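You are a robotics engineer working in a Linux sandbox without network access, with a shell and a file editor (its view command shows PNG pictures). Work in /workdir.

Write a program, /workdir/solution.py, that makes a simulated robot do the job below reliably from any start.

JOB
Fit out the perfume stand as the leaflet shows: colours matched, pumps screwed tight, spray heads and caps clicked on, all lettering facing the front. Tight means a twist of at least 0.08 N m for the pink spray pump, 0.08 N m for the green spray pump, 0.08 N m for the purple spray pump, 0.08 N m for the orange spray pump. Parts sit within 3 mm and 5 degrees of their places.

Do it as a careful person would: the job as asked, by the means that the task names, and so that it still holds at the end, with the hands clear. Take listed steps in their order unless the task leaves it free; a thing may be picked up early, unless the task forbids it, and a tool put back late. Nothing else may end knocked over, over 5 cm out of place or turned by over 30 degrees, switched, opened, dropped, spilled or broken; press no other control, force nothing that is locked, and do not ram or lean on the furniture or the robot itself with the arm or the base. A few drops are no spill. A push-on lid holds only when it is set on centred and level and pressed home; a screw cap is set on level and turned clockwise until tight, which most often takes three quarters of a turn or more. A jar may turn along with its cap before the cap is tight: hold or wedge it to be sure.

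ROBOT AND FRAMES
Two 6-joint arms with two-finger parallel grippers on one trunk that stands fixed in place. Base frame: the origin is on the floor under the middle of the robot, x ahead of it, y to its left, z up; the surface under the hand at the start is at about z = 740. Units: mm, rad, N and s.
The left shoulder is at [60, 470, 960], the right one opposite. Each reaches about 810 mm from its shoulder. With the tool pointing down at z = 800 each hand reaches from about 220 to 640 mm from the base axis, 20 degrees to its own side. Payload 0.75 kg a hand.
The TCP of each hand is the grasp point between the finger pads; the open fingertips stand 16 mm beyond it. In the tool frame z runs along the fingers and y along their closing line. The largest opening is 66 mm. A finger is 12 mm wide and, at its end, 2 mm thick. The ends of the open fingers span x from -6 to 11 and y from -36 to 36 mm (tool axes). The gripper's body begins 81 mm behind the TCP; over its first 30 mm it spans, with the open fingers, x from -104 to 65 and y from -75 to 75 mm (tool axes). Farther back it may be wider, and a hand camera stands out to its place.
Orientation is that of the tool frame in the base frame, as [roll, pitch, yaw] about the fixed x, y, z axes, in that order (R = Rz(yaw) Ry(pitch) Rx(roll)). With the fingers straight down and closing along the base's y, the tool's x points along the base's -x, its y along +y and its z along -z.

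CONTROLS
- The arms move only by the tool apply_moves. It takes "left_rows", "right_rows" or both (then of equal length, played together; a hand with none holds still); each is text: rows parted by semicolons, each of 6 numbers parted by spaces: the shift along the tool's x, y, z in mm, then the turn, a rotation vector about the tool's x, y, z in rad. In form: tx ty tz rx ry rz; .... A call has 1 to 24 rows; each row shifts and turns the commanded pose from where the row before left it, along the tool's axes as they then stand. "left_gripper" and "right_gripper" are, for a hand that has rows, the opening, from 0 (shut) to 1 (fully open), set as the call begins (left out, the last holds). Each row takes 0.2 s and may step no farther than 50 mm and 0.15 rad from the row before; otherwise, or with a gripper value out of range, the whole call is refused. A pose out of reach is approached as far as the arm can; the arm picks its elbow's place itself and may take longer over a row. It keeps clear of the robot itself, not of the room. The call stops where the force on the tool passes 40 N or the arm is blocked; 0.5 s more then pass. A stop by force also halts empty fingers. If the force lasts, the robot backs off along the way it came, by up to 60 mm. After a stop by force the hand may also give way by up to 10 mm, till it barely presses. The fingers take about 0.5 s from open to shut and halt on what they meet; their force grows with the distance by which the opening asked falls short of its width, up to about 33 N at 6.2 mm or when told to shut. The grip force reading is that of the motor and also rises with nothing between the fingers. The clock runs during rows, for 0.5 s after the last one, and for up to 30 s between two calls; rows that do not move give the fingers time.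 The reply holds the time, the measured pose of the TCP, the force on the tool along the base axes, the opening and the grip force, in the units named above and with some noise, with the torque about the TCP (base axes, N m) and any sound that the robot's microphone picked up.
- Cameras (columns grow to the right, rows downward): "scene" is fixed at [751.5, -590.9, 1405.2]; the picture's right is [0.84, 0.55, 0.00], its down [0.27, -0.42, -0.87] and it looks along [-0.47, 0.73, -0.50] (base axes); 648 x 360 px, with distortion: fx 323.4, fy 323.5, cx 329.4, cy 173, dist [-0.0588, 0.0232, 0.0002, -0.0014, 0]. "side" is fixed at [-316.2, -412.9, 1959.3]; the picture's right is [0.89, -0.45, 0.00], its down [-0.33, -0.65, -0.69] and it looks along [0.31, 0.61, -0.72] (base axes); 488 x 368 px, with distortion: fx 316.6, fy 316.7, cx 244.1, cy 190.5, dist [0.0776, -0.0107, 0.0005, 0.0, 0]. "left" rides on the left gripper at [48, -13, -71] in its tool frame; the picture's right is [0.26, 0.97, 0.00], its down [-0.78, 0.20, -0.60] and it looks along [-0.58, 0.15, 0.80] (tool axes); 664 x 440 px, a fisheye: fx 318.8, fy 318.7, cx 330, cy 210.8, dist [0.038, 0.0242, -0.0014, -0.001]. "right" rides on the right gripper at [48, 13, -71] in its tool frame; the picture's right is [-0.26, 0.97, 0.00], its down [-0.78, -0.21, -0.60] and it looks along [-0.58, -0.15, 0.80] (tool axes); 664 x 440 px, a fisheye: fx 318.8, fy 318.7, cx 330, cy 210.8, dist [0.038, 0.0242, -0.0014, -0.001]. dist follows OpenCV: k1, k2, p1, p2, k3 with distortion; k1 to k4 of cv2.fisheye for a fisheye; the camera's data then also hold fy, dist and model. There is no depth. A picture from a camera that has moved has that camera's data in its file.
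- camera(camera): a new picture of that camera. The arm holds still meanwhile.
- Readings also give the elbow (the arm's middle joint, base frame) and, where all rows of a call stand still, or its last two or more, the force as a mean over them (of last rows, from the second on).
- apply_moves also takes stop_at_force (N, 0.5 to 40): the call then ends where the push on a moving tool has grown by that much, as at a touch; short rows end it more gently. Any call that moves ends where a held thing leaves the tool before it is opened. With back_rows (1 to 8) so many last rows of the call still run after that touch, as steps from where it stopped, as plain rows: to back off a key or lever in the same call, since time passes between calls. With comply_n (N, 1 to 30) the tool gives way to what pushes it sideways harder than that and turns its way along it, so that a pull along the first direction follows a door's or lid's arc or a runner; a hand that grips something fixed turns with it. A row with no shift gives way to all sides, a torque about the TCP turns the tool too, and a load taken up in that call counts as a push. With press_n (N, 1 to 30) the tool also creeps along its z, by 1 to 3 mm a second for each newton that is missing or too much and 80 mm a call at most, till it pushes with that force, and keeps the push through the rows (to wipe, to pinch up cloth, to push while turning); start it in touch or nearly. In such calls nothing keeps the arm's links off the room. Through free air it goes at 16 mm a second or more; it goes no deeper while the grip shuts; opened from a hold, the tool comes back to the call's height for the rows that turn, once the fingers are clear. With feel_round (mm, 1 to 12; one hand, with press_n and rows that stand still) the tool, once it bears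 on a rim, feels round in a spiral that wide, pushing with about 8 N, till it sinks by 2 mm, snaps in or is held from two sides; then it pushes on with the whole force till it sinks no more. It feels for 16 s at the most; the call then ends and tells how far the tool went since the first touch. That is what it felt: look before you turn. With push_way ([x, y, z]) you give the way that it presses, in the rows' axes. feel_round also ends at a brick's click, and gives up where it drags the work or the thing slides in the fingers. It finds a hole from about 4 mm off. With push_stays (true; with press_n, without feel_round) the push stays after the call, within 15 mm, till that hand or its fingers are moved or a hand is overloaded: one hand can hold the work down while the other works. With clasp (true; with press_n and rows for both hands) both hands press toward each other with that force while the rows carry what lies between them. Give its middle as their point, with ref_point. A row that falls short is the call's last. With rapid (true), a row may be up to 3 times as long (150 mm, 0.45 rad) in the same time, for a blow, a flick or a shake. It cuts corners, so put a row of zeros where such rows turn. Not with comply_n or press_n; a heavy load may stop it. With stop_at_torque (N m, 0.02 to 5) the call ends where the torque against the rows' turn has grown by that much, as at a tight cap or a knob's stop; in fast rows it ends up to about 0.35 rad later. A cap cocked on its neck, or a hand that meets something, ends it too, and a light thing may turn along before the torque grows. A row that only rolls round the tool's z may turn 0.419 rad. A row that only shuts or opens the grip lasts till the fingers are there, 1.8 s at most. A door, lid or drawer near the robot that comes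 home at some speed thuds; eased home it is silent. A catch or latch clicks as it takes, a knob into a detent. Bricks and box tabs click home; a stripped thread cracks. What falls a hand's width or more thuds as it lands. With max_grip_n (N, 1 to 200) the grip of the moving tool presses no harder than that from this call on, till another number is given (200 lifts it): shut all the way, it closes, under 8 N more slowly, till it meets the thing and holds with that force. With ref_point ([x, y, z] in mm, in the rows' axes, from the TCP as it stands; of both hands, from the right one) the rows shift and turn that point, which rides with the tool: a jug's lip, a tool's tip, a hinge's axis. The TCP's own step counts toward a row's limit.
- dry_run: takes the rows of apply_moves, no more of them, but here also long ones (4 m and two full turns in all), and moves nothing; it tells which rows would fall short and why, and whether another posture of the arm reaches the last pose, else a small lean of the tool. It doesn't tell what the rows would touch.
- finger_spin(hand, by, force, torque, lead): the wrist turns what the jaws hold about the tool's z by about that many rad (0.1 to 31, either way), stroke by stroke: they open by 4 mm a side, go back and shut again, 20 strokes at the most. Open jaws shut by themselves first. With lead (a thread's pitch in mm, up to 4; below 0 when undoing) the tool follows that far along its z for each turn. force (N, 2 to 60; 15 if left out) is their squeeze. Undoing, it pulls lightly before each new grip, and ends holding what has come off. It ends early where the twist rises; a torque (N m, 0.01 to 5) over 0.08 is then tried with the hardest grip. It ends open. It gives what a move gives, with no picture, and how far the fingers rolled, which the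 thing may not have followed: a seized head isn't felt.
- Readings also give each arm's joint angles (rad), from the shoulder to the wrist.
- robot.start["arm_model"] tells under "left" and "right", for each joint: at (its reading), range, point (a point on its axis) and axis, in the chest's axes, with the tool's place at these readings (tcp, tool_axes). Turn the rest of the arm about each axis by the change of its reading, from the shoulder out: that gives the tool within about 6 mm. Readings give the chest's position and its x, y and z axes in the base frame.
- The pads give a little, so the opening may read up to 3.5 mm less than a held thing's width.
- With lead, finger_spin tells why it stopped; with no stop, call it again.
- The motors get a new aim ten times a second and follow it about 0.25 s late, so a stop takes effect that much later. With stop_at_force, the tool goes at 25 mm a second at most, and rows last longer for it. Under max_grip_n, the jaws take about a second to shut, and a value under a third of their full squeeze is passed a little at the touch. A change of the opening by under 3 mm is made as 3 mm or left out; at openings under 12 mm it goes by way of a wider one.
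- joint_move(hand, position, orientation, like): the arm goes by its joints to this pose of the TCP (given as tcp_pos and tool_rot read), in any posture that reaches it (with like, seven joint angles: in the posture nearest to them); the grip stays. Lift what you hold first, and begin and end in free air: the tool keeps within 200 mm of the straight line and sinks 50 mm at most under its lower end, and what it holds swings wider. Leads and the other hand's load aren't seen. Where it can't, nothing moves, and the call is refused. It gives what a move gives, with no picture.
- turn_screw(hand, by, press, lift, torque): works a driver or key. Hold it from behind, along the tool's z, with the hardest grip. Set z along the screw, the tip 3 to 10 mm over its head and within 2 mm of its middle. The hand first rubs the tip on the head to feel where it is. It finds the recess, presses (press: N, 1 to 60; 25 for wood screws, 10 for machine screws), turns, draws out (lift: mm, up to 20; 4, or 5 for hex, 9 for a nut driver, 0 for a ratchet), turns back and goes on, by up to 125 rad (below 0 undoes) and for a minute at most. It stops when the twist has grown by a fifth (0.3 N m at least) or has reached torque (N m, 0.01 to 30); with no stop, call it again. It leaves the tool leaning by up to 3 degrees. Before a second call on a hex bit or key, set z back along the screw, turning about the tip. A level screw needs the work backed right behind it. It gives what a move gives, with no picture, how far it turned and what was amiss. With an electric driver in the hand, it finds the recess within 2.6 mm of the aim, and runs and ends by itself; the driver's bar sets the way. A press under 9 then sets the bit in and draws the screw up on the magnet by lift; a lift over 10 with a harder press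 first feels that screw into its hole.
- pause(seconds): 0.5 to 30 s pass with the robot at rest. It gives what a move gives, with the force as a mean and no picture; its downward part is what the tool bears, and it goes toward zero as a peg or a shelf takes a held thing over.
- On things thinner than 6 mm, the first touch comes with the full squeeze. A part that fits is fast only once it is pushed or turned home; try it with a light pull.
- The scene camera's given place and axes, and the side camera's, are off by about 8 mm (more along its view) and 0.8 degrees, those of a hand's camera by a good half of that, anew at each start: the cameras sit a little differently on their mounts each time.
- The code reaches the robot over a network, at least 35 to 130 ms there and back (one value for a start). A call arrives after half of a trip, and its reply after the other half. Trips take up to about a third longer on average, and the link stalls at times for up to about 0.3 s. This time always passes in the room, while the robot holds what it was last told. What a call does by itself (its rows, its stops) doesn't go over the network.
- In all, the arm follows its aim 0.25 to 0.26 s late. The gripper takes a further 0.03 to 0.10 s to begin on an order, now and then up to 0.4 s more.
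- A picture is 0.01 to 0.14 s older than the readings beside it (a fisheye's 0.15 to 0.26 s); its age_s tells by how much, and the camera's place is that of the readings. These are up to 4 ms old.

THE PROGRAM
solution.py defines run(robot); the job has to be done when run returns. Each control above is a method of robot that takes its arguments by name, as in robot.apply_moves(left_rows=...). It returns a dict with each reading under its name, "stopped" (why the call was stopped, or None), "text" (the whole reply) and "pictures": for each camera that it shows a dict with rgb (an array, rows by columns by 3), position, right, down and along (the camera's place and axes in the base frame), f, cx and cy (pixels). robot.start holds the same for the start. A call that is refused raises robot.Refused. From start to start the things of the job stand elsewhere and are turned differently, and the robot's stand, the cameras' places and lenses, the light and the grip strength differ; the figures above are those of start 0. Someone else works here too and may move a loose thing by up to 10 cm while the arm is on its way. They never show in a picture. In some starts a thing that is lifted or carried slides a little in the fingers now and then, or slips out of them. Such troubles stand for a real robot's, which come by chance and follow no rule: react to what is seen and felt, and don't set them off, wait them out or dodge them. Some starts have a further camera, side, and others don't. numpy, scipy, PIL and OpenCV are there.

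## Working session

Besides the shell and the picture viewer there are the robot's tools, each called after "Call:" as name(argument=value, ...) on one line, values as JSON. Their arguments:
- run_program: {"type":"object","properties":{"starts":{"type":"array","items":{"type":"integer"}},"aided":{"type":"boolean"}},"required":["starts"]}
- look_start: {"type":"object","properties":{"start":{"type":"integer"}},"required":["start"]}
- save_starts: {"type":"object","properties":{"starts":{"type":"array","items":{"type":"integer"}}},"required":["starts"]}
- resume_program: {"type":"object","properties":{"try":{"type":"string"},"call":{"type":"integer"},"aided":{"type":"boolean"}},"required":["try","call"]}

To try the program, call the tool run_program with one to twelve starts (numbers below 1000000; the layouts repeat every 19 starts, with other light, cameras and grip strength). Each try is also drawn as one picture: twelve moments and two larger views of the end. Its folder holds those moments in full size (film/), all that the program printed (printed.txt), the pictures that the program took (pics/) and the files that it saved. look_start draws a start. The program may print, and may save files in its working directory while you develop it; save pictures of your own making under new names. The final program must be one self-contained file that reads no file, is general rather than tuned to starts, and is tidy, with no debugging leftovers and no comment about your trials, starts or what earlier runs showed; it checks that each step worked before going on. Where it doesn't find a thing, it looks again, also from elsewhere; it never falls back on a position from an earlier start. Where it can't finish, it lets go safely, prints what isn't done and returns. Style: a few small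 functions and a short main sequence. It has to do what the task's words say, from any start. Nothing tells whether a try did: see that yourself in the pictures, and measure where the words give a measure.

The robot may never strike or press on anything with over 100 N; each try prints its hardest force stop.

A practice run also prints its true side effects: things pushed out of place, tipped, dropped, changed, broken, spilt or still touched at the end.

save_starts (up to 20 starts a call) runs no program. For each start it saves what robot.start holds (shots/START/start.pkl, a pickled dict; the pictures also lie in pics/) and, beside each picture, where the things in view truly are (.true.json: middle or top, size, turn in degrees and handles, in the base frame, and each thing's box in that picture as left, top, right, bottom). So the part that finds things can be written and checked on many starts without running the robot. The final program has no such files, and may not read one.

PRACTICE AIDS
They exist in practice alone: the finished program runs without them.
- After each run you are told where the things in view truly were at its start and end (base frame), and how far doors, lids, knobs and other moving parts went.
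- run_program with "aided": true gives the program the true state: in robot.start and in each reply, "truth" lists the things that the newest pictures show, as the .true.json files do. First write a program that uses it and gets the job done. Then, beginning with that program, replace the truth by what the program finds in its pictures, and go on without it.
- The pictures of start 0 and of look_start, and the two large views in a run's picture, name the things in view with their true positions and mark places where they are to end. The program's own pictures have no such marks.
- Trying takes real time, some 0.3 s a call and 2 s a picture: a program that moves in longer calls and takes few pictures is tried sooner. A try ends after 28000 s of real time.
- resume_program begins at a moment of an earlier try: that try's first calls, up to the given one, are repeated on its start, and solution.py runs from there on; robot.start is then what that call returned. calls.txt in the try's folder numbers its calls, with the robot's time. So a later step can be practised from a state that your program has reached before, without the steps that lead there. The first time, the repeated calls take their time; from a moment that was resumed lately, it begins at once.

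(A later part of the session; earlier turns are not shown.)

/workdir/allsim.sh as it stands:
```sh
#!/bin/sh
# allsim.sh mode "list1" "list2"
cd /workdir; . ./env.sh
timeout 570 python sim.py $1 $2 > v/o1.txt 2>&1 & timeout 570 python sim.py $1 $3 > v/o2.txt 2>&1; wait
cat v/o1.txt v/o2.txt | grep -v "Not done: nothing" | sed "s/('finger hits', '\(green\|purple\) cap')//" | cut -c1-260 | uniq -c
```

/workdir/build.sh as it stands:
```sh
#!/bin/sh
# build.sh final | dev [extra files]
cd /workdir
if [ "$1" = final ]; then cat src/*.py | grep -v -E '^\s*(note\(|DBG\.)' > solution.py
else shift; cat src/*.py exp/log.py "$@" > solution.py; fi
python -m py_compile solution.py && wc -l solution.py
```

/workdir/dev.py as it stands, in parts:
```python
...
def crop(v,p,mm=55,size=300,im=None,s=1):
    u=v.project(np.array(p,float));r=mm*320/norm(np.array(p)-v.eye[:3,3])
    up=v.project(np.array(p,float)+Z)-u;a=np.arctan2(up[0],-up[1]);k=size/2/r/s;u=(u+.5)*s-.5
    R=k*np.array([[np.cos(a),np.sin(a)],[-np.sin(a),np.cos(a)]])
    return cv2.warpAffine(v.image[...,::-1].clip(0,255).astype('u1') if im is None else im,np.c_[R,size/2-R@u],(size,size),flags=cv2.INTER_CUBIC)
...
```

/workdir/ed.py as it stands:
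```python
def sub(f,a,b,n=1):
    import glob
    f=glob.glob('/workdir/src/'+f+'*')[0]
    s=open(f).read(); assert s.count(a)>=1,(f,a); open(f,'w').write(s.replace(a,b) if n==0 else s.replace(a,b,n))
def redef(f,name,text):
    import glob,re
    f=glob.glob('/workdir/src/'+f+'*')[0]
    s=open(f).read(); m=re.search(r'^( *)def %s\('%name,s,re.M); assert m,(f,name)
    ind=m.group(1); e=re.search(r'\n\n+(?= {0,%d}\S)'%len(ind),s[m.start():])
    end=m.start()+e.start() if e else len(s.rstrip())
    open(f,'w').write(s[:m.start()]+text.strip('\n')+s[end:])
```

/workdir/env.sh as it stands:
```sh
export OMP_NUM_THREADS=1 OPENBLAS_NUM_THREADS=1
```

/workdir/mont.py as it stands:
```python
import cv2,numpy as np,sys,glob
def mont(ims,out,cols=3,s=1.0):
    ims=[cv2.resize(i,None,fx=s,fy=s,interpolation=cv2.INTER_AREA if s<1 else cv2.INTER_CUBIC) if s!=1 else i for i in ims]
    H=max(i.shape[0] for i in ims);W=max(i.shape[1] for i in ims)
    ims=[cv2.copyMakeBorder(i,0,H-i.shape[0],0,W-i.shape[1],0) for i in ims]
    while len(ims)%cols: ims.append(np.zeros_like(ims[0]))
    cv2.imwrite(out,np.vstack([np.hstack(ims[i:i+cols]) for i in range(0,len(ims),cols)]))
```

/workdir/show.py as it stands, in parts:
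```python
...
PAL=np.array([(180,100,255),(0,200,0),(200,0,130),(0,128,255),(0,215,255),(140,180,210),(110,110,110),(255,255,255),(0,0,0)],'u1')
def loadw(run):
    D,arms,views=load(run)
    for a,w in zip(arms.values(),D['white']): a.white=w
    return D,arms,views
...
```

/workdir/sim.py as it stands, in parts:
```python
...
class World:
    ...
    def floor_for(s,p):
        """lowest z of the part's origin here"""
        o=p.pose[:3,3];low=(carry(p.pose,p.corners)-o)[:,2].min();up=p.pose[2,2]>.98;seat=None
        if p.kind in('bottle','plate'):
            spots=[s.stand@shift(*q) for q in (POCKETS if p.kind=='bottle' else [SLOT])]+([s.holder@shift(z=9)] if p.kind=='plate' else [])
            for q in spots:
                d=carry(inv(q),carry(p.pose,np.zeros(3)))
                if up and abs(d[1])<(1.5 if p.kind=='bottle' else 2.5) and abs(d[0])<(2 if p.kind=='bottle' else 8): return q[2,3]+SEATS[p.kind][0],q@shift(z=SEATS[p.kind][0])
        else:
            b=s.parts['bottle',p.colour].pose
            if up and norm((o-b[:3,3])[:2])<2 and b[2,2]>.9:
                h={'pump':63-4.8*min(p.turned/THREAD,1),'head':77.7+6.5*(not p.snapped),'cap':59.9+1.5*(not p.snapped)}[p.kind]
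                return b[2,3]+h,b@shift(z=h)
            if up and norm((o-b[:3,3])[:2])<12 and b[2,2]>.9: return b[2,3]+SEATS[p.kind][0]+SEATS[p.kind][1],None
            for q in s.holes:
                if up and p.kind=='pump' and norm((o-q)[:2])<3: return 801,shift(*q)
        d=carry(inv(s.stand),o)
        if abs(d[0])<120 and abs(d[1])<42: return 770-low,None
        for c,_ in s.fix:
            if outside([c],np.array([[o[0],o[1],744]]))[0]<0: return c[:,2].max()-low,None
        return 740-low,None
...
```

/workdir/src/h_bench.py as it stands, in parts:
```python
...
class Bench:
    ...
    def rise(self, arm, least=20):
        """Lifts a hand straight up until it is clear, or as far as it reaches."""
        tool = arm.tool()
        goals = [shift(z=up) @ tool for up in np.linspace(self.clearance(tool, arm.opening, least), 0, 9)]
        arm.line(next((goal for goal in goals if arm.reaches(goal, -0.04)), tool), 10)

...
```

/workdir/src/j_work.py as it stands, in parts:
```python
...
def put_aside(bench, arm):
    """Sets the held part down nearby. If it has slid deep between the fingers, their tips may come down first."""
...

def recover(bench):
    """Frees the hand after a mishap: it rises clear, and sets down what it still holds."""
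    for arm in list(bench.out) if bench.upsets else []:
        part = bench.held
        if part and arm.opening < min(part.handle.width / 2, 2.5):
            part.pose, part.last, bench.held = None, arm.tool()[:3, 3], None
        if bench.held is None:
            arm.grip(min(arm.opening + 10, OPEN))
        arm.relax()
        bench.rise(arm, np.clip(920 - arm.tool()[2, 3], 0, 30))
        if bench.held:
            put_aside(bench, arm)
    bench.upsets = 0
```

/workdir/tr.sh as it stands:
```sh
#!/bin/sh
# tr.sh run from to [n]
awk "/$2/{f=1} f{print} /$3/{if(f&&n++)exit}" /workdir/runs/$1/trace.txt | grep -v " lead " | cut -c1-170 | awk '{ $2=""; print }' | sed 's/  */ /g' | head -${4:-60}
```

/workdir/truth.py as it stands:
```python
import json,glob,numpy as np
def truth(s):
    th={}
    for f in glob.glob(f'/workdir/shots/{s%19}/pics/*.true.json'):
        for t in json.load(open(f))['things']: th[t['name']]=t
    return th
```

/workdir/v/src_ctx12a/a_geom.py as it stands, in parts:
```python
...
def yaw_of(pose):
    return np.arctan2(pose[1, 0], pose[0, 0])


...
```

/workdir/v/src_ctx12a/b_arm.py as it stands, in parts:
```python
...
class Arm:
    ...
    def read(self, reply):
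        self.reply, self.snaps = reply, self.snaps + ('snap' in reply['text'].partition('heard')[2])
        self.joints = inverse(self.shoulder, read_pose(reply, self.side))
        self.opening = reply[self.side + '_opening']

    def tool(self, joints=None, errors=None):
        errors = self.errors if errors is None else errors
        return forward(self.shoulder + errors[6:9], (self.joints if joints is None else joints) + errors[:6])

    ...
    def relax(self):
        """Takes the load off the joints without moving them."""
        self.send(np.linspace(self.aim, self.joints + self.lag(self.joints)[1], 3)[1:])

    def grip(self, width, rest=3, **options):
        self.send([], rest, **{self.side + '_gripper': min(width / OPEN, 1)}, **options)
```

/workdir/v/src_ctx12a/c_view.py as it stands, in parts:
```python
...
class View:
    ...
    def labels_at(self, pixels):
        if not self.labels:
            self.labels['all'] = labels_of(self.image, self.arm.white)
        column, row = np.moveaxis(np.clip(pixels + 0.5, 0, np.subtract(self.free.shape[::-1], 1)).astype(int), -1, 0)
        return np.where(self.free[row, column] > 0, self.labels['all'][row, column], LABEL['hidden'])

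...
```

```bash
cd /workdir && . ./env.sh && cat > e1.py <<'EOF'
from ed import *
redef('j_','recover','''def recover(bench):
    """Frees the hand after a mishap: it rises clear, and sets down what it still holds."""
    for arm in list(bench.out) if bench.upsets else []:
        part = bench.held
        arm.relax()
        arm.grip(0 if part else arm.opening + 10, 5)
        if part and arm.opening < min(part.handle.width / 2, 2.5):
            part.pose, part.last, bench.held = None, arm.tool()[:3, 3], None
        bench.rise(arm, np.clip(920 - arm.tool()[2, 3], 0, 30))
        if bench.held:
            put_aside(bench, arm)
    bench.upsets = 0
''')
EOF
python e1.py
./tr.sh 023_start125 "TRANSFER gold plate" "END" 30 | cut -c1-170; ls runs/023_start125 runs/023_start125/film; grep -l "gold plate" runs/02[23]_*/trace.txt | while read f; do grep -A14 "TRANSFER gold plate" $f | grep -h "left the tool" | grep TROUBLE | sed "s|^|$f |" | cut -c1-120; done
```

```text
c852 v177 TRANSFER gold plate left lean [10.01 1. ] True [481.78 108.82 753.58]
c856 v179 locate gold plate [ 0.08 0.8 -0.41] [ 0.01 0. -0.05] 2.42
c859 v179 glide [ -5.52 6.15 -10.95] [-1.2 0.79 0.1 ]
c860 v179 glide [ 5.05 -3.69 -6.21] [0.04 0.5 0.39]
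c861 v179 grip 2.20 33.40
c863 v179 TEXT stopped in row 8 (left hand): the held thing left the tool; the commanded pose is now the measured one stopped in row 8 (left hand): the held thing l
c863 v179 TROUBLE the left arm was stopped in row 8 (left hand): the held thing left the tool; the commanded pose is now the measured one
c877 v184 identify gold plate None [ 0.36 -0.48]
c902 v196 identify gold plate None [ 0.36 -0.48]
c902 v196 TROUBLE the gold plate is not to be seen
c918 v201 identify gold plate ([293.21 272.88 738.86] [0. 0. 1.]) [ 0.49 -0.57]
c918 v201 plan 3.20
c918 v201 TRANSFER gold plate left lean [ 0.01 11. ] True [481.78 108.82 753.58]
c922 v203 locate gold plate [ 0.72 -4.66 -1.26] [-0. -0.01 4.08] 0.32
c922 v203 TROUBLE the gold plate is not where it was
c936 v208 identify gold plate None [ 0.49 -0.57]
c961 v220 identify gold plate None [ 0.49 -0.57]
c961 v220 TROUBLE the gold plate is not to be seen
c977 v225 identify gold plate None [ 0.49 -0.57]
c1002 v237 identify gold plate None [ 0.49 -0.57]
c1002 v237 TROUBLE the gold plate is not to be seen
c1016 v242 identify gold plate None [ 0.49 -0.57]
c1041 v254 identify gold plate None [ 0.49 -0.57]
c1041 v254 TROUBLE the gold plate is not to be seen
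c1055 v259 identify gold plate None [ 0.49 -0.57]
c1080 v271 identify gold plate None [ 0.49 -0.57]
c1080 v271 TROUBLE the gold plate is not to be seen
c1096 v276 identify gold plate ([284.18 265.6 738.72] [ 0. -0. 1.]) [ 0.12 -0.58]
c1096 v276 plan 3.40
c1096 v276 TRANSFER gold plate left lean [15.03 4. ] True [481.78 108.82 753.58]
runs/023_start125:
calls.txt
dev.pkl
film
film.png
pics
printed.txt
solution.py
trace.txt

runs/023_start125/film:
00_0s.png
01_47s.png
02_91s.png
03_187s.png
04_294s.png
05_412s.png
06_645s.png
07_854s.png
08_1058s.png
09_1303s.png
10_1527s.png
11_1842s.png
runs/023_start125/trace.txt c863 t1409 v179 TROUBLE the left arm was stopped in row 8 (left hand): the held thing left t
runs/023_start126/trace.txt c835 t1305 v192 TROUBLE the left arm was stopped in row 5 (left hand): the held thing left t
```

```bash
cd /workdir && ./allsim.sh q "11" "10"
```

```text
      2 the pink bottle does not go into its seat
      2 the green bottle does not go into its seat
      2 the purple bottle does not go into its seat
      2 the orange bottle does not go into its seat
      2 the pink bottle does not go into its seat
      2 the green bottle does not go into its seat
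      2 the purple bottle does not go into its seat
      2 the orange bottle does not go into its seat
      2 the pink bottle does not go into its seat
      2 the green bottle does not go into its seat
      2 the purple bottle does not go into its seat
      2 the orange bottle does not go into its seat
      2 the pink bottle does not go into its seat
      2 the green bottle does not go into its seat
      2 the purple bottle does not go into its seat
      2 the orange bottle does not go into its seat
      1 Not done: pink bottle, green bottle, purple bottle, orange bottle, pink pump, green pump, purple pump, orange pump, pink head, green head, purple head, orange head, pink cap, green cap, purple cap, orange cap
      1 11 calls 2734 views 603 sim s 2785 cpu 161 BAD [('pink bottle', array([55.5, 78.1, -9.7])), ('green bottle', array([ 55.4, 103. ,  -9.8])), ('purple bottle', array([ 48.8, 143.7,  -9.8])), ('orange bottle', array([77.3, 22.4, -9.8])), ('pink pump', array([-147
      2 the pink bottle does not go into its seat
      2 the green bottle does not go into its seat
      2 the purple bottle does not go into its seat
      2 the orange bottle does not go into its seat
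      2 the pink bottle does not go into its seat
      2 the green bottle does not go into its seat
      2 the purple bottle does not go into its seat
      2 the orange bottle does not go into its seat
      2 the pink bottle does not go into its seat
      2 the green bottle does not go into its seat
      2 the purple bottle does not go into its seat
      2 the orange bottle does not go into its seat
      2 the pink bottle does not go into its seat
      2 the green bottle does not go into its seat
      2 the purple bottle does not go into its seat
      2 the orange bottle does not go into its seat
      1 Not done: pink bottle, green bottle, purple bottle, orange bottle, pink pump, green pump, purple pump, orange pump, pink head, green head, purple head, orange head, pink cap, green cap, purple cap, orange cap
      1 10 calls 2737 views 603 sim s 2819 cpu 159 BAD [('pink bottle', array([ 68.1, -87.2,  -9.8])), ('green bottle', array([-140.1, -104.3,   -9.8])), ('purple bottle', array([-116.9,  -86.6,   -9.8])), ('orange bottle', array([ -86.6, -153.6,   -9.7])), ('pink pum
```

```bash
cd /workdir && . ./env.sh && sed -i "s/return q\[2,3\]+SEATS\[p.kind\]\[0\],q@shift(z=SEATS\[p.kind\]\[0\])/h=-20 if p.kind=='bottle' else -9;return q[2,3]+h,q@shift(z=h)/" sim.py && python - <<'EOF'
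s=open('sim.py').read()
s=s.replace("(2 if p.kind=='bottle' else 8): h=-20","(2 if p.kind=='bottle' else 8):\n                    h=-20")
open('sim.py','w').write(s)
EOF
./tr.sh 023_start126 "TRANSFER gold plate" "END" 40 | grep -v glide | cut -c1-170; grep -h "left the tool" runs/02[0-3]_*/trace.txt /dev/null | grep -c TROUBLE;  for f in runs/02[0-3]_*/trace.txt; do grep -B400 "TROUBLE.*left the tool" $f | grep "TRANSFER\|TROUBLE.*left the tool\| grip " | grep -B2 "left the tool" | cut -c1-90 | tr '\n' '|' | sed "s|^|${f:5:13} |"; [ -n "$(grep 'TROUBLE.*left the tool' $f)" ] && echo; done
```

```text
c823 v190 TRANSFER gold plate left lean [20.05 9. ] True [381.14 -31.76 753.01]
c828 v192 locate gold plate [-0.11 1.15 2.55] [-0. 0.07 0.04] 2.48
c833 v192 grip 2.00 26.80
c835 v192 TEXT stopped in row 5 (left hand): the held thing left the tool; the commanded pose is now the measured one stopped in row 5 (left hand): the held thing l
c835 v192 TROUBLE the left arm was stopped in row 5 (left hand): the held thing left the tool; the commanded pose is now the measured one
c849 v197 identify gold plate ([325.45 161.17 747.64] [-0. 0. 1.]) [ 0.34 -0.55]
c849 v197 plan 4.20
c849 v197 TRANSFER gold plate left lean [20. 9.] True [381.14 -31.76 753.01]
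c853 v199 locate gold plate [-0.13 -0.13 0.1 ] [ 0.02 0.02 -0.19] 2.26
c858 v199 grip 2.00 26.50
c863 v201 stand [ 0.55 -1.28 0.46] [-0. -0.01 -0.03] 0.94 109
c869 v202 wagged [-0.03 -3.66 16.78]
c872 v202 twists (0.11 -0.30 0.04)
c875 v202 push 3 2.54 (5.10 -3.10 16.90) 0
c880 v203 plate 1 [0. 0. 0. 0. 0.99 0.01 0. 0. 0. ] (12.23 2.07 2.55)
c881 v203 END cpu 74.07 ()
15
021_start82/t c129 t228 v42 TRANSFER gold plate right lean [5. 6.] True [319.1  -64.39 752.76]|c139 t247 v44 grip 2.00 32.90|c140 t249 v44 TROUBLE the right arm was stopped in row 7 (right hand): the held thing left|
022_start97/t c655 t1108 v130 TRANSFER pink cap right lean [14.96 14.93] True [477.94 -33.43 810.62]|c665 t1126 v132 grip 26.10 17.90|c711 t1180 v141 TROUBLE the right arm was stopped in row 6 (right hand): the held thing le|
022_start99/t c308 t437 v82 grip 18.10 33.20|c317 t456 v82 grip 18.10 32.80|c318 t462 v82 TROUBLE the right arm was stopped in row 21 (right hand): the held thing lef|c331 t482 v84 grip 18.40 33.00|c332 t484 v84 TROUBLE the right arm was stopped in row 6 (right hand): the held thing left|--|c534 t815 v113 grip 18.60 32.50|c546 t838 v115 grip 18.40 32.80|c547 t842 v115 TROUBLE the right arm was stopped in row 15 (right hand): the held thing le|c559 t860 v117 grip 18.40 32.40|c560 t862 v117 TROUBLE the right arm was stopped in row 7 (right hand): the held thing lef|c572 t882 v119 grip 18.40 32.90|c573 t887 v119 TROUBLE the right arm was stopped in row 20 (right hand): the held thing le|c585 t906 v121 grip 18.40 32.80|c586 t909 v121 TROUBLE the right arm was stopped in row 8 (right hand): the held thing lef|c602 t934 v123 grip 18.40 33.30|c603 t938 v123 TROUBLE the right arm was stopped in row 17 (right hand): the held thing le|
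023_start125/ c202 t356 v61 TRANSFER purple bottle left lean [0.64 0.  ] True [437.34 123.48 750.48]|c212 t375 v63 grip 31.30 22.90|c213 t377 v63 TROUBLE the left arm was stopped in row 3 (left hand): the held thing left t|--|c852 t1391 v177 TRANSFER gold plate left lean [10.01  1.  ] True [481.78 108.82 753.58]|c861 t1405 v179 grip 2.20 33.40|c863 t1409 v179 TROUBLE the left arm was stopped in row 8 (left hand): the held thing left|
023_start126/ c823 t1284 v190 TRANSFER gold plate left lean [20.05  9.  ] True [381.14 -31.76 753.01]|c833 t1302 v192 grip 2.00 26.80|c835 t1305 v192 TROUBLE the left arm was stopped in row 5 (left hand): the held thing left|
023_start127/ c121 t225 v43 TRANSFER purple bottle left lean [0.05 0.  ] True [418.68  63.14 749.95]|c131 t241 v45 grip 31.30 22.70|c185 t309 v60 TROUBLE the left arm was stopped in row 3 (left hand): the held thing left t|
023_start128/ c123 t231 v44 TRANSFER purple bottle left lean [30.08 30.  ] False [305. -40. 740.]|c132 t245 v46 grip 31.50 22.80|c134 t249 v46 TROUBLE the left arm was stopped in row 7 (left hand): the held thing left t|
023_start144/ c356 t577 v82 TRANSFER purple pump left lean [40.42 60.  ] True [437.03 123.12 812.78]|c366 t593 v84 grip 18.50 22.30|c368 t597 v84 TROUBLE the left arm was stopped in row 8 (left hand): the held thing left t|
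```

```bash
cd /workdir && ./allsim.sh q "11" "10"
```

```text
      1 11 calls 687 views 131 sim s 998 cpu 61 BAD [] WARN {}
      1 10 calls 609 views 119 sim s 890 cpu 48 BAD [('gold plate', array([ 3.6, -2.5,  9.8]))] WARN set()
```

```bash
cd /workdir && . ./env.sh && cat > t76.py <<'EOF'
import dev
from show import *
D,arms,views=loadw('023_start125')
t=D['views'][200]['truth']['name plate'];print(t);print(D['holder'][0][:3,3],np.degrees(yaw_of(D['holder'][0])));print({k:v for k,v in D['views'][170]['truth']['name plate'].items()})
ims=[];lab=[]
for i in range(179,184):
    v=views[i];ims.append(crop(v,t['centre'],85,300));v.labels_at(np.zeros(2));lab.append(crop(v,t['centre'],85,300,PAL[np.where(v.free>0,v.labels['all'],8)]))
cv2.imwrite('v/show.png',np.vstack([np.hstack(ims),np.hstack(lab)]))
EOF
timeout 100 python t76.py
```

```text
{'name': 'name plate', 'centre': [286.0, 263.0, 745.0], 'size': [120.0, 3.0, 22.0], 'yaw': -83.0, 'tilt': 111, 'foot_top_z': [740.0, 751.0]}
[311.7  330.34 748.32] -72.68075468867339
{'name': 'name plate', 'centre': [313.0, 327.0, 760.0], 'size': [120.0, 3.0, 22.0], 'yaw': -74.0, 'tilt': 0, 'foot_top_z': [749.0, 771.0]}
```

View /workdir/v/show.png

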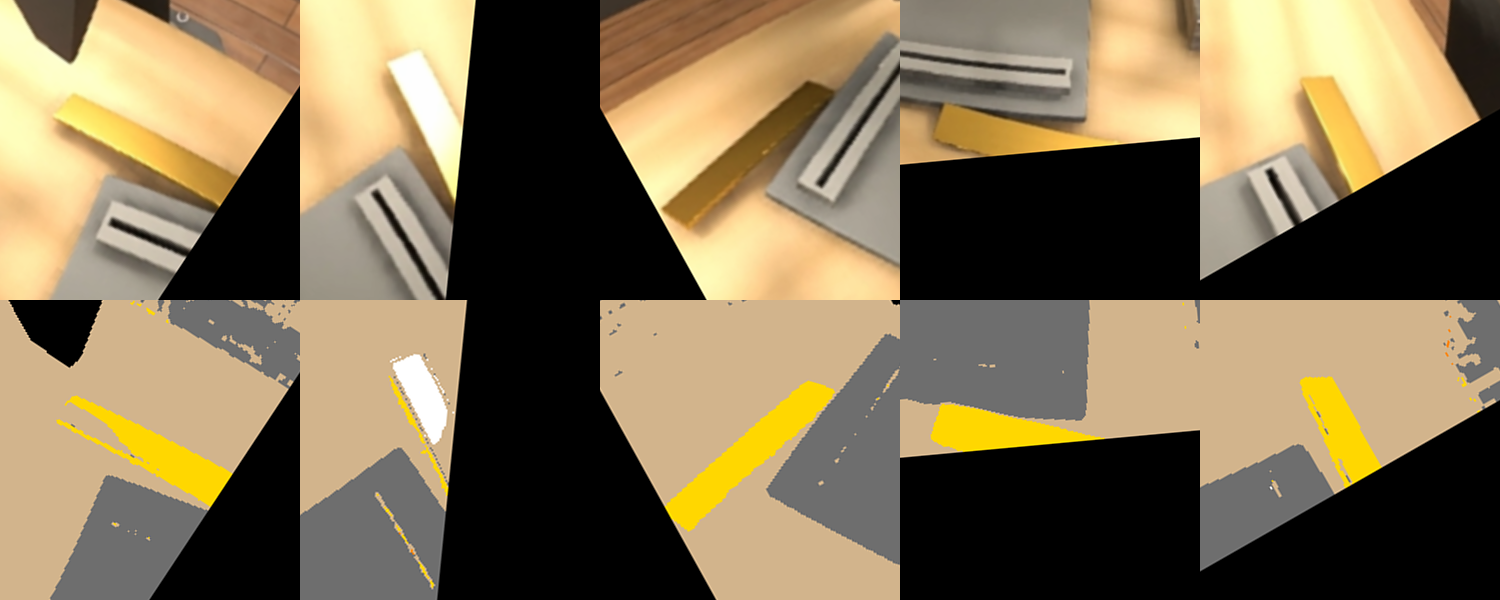

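```bash
cd /workdir && . ./env.sh && cat exp/lim.py && ./build.sh dev exp/lim.py && python -c "import ast;ast.parse(open('solution.py').read())"
```

```text
LIMIT = 2200
1915 solution.py
```

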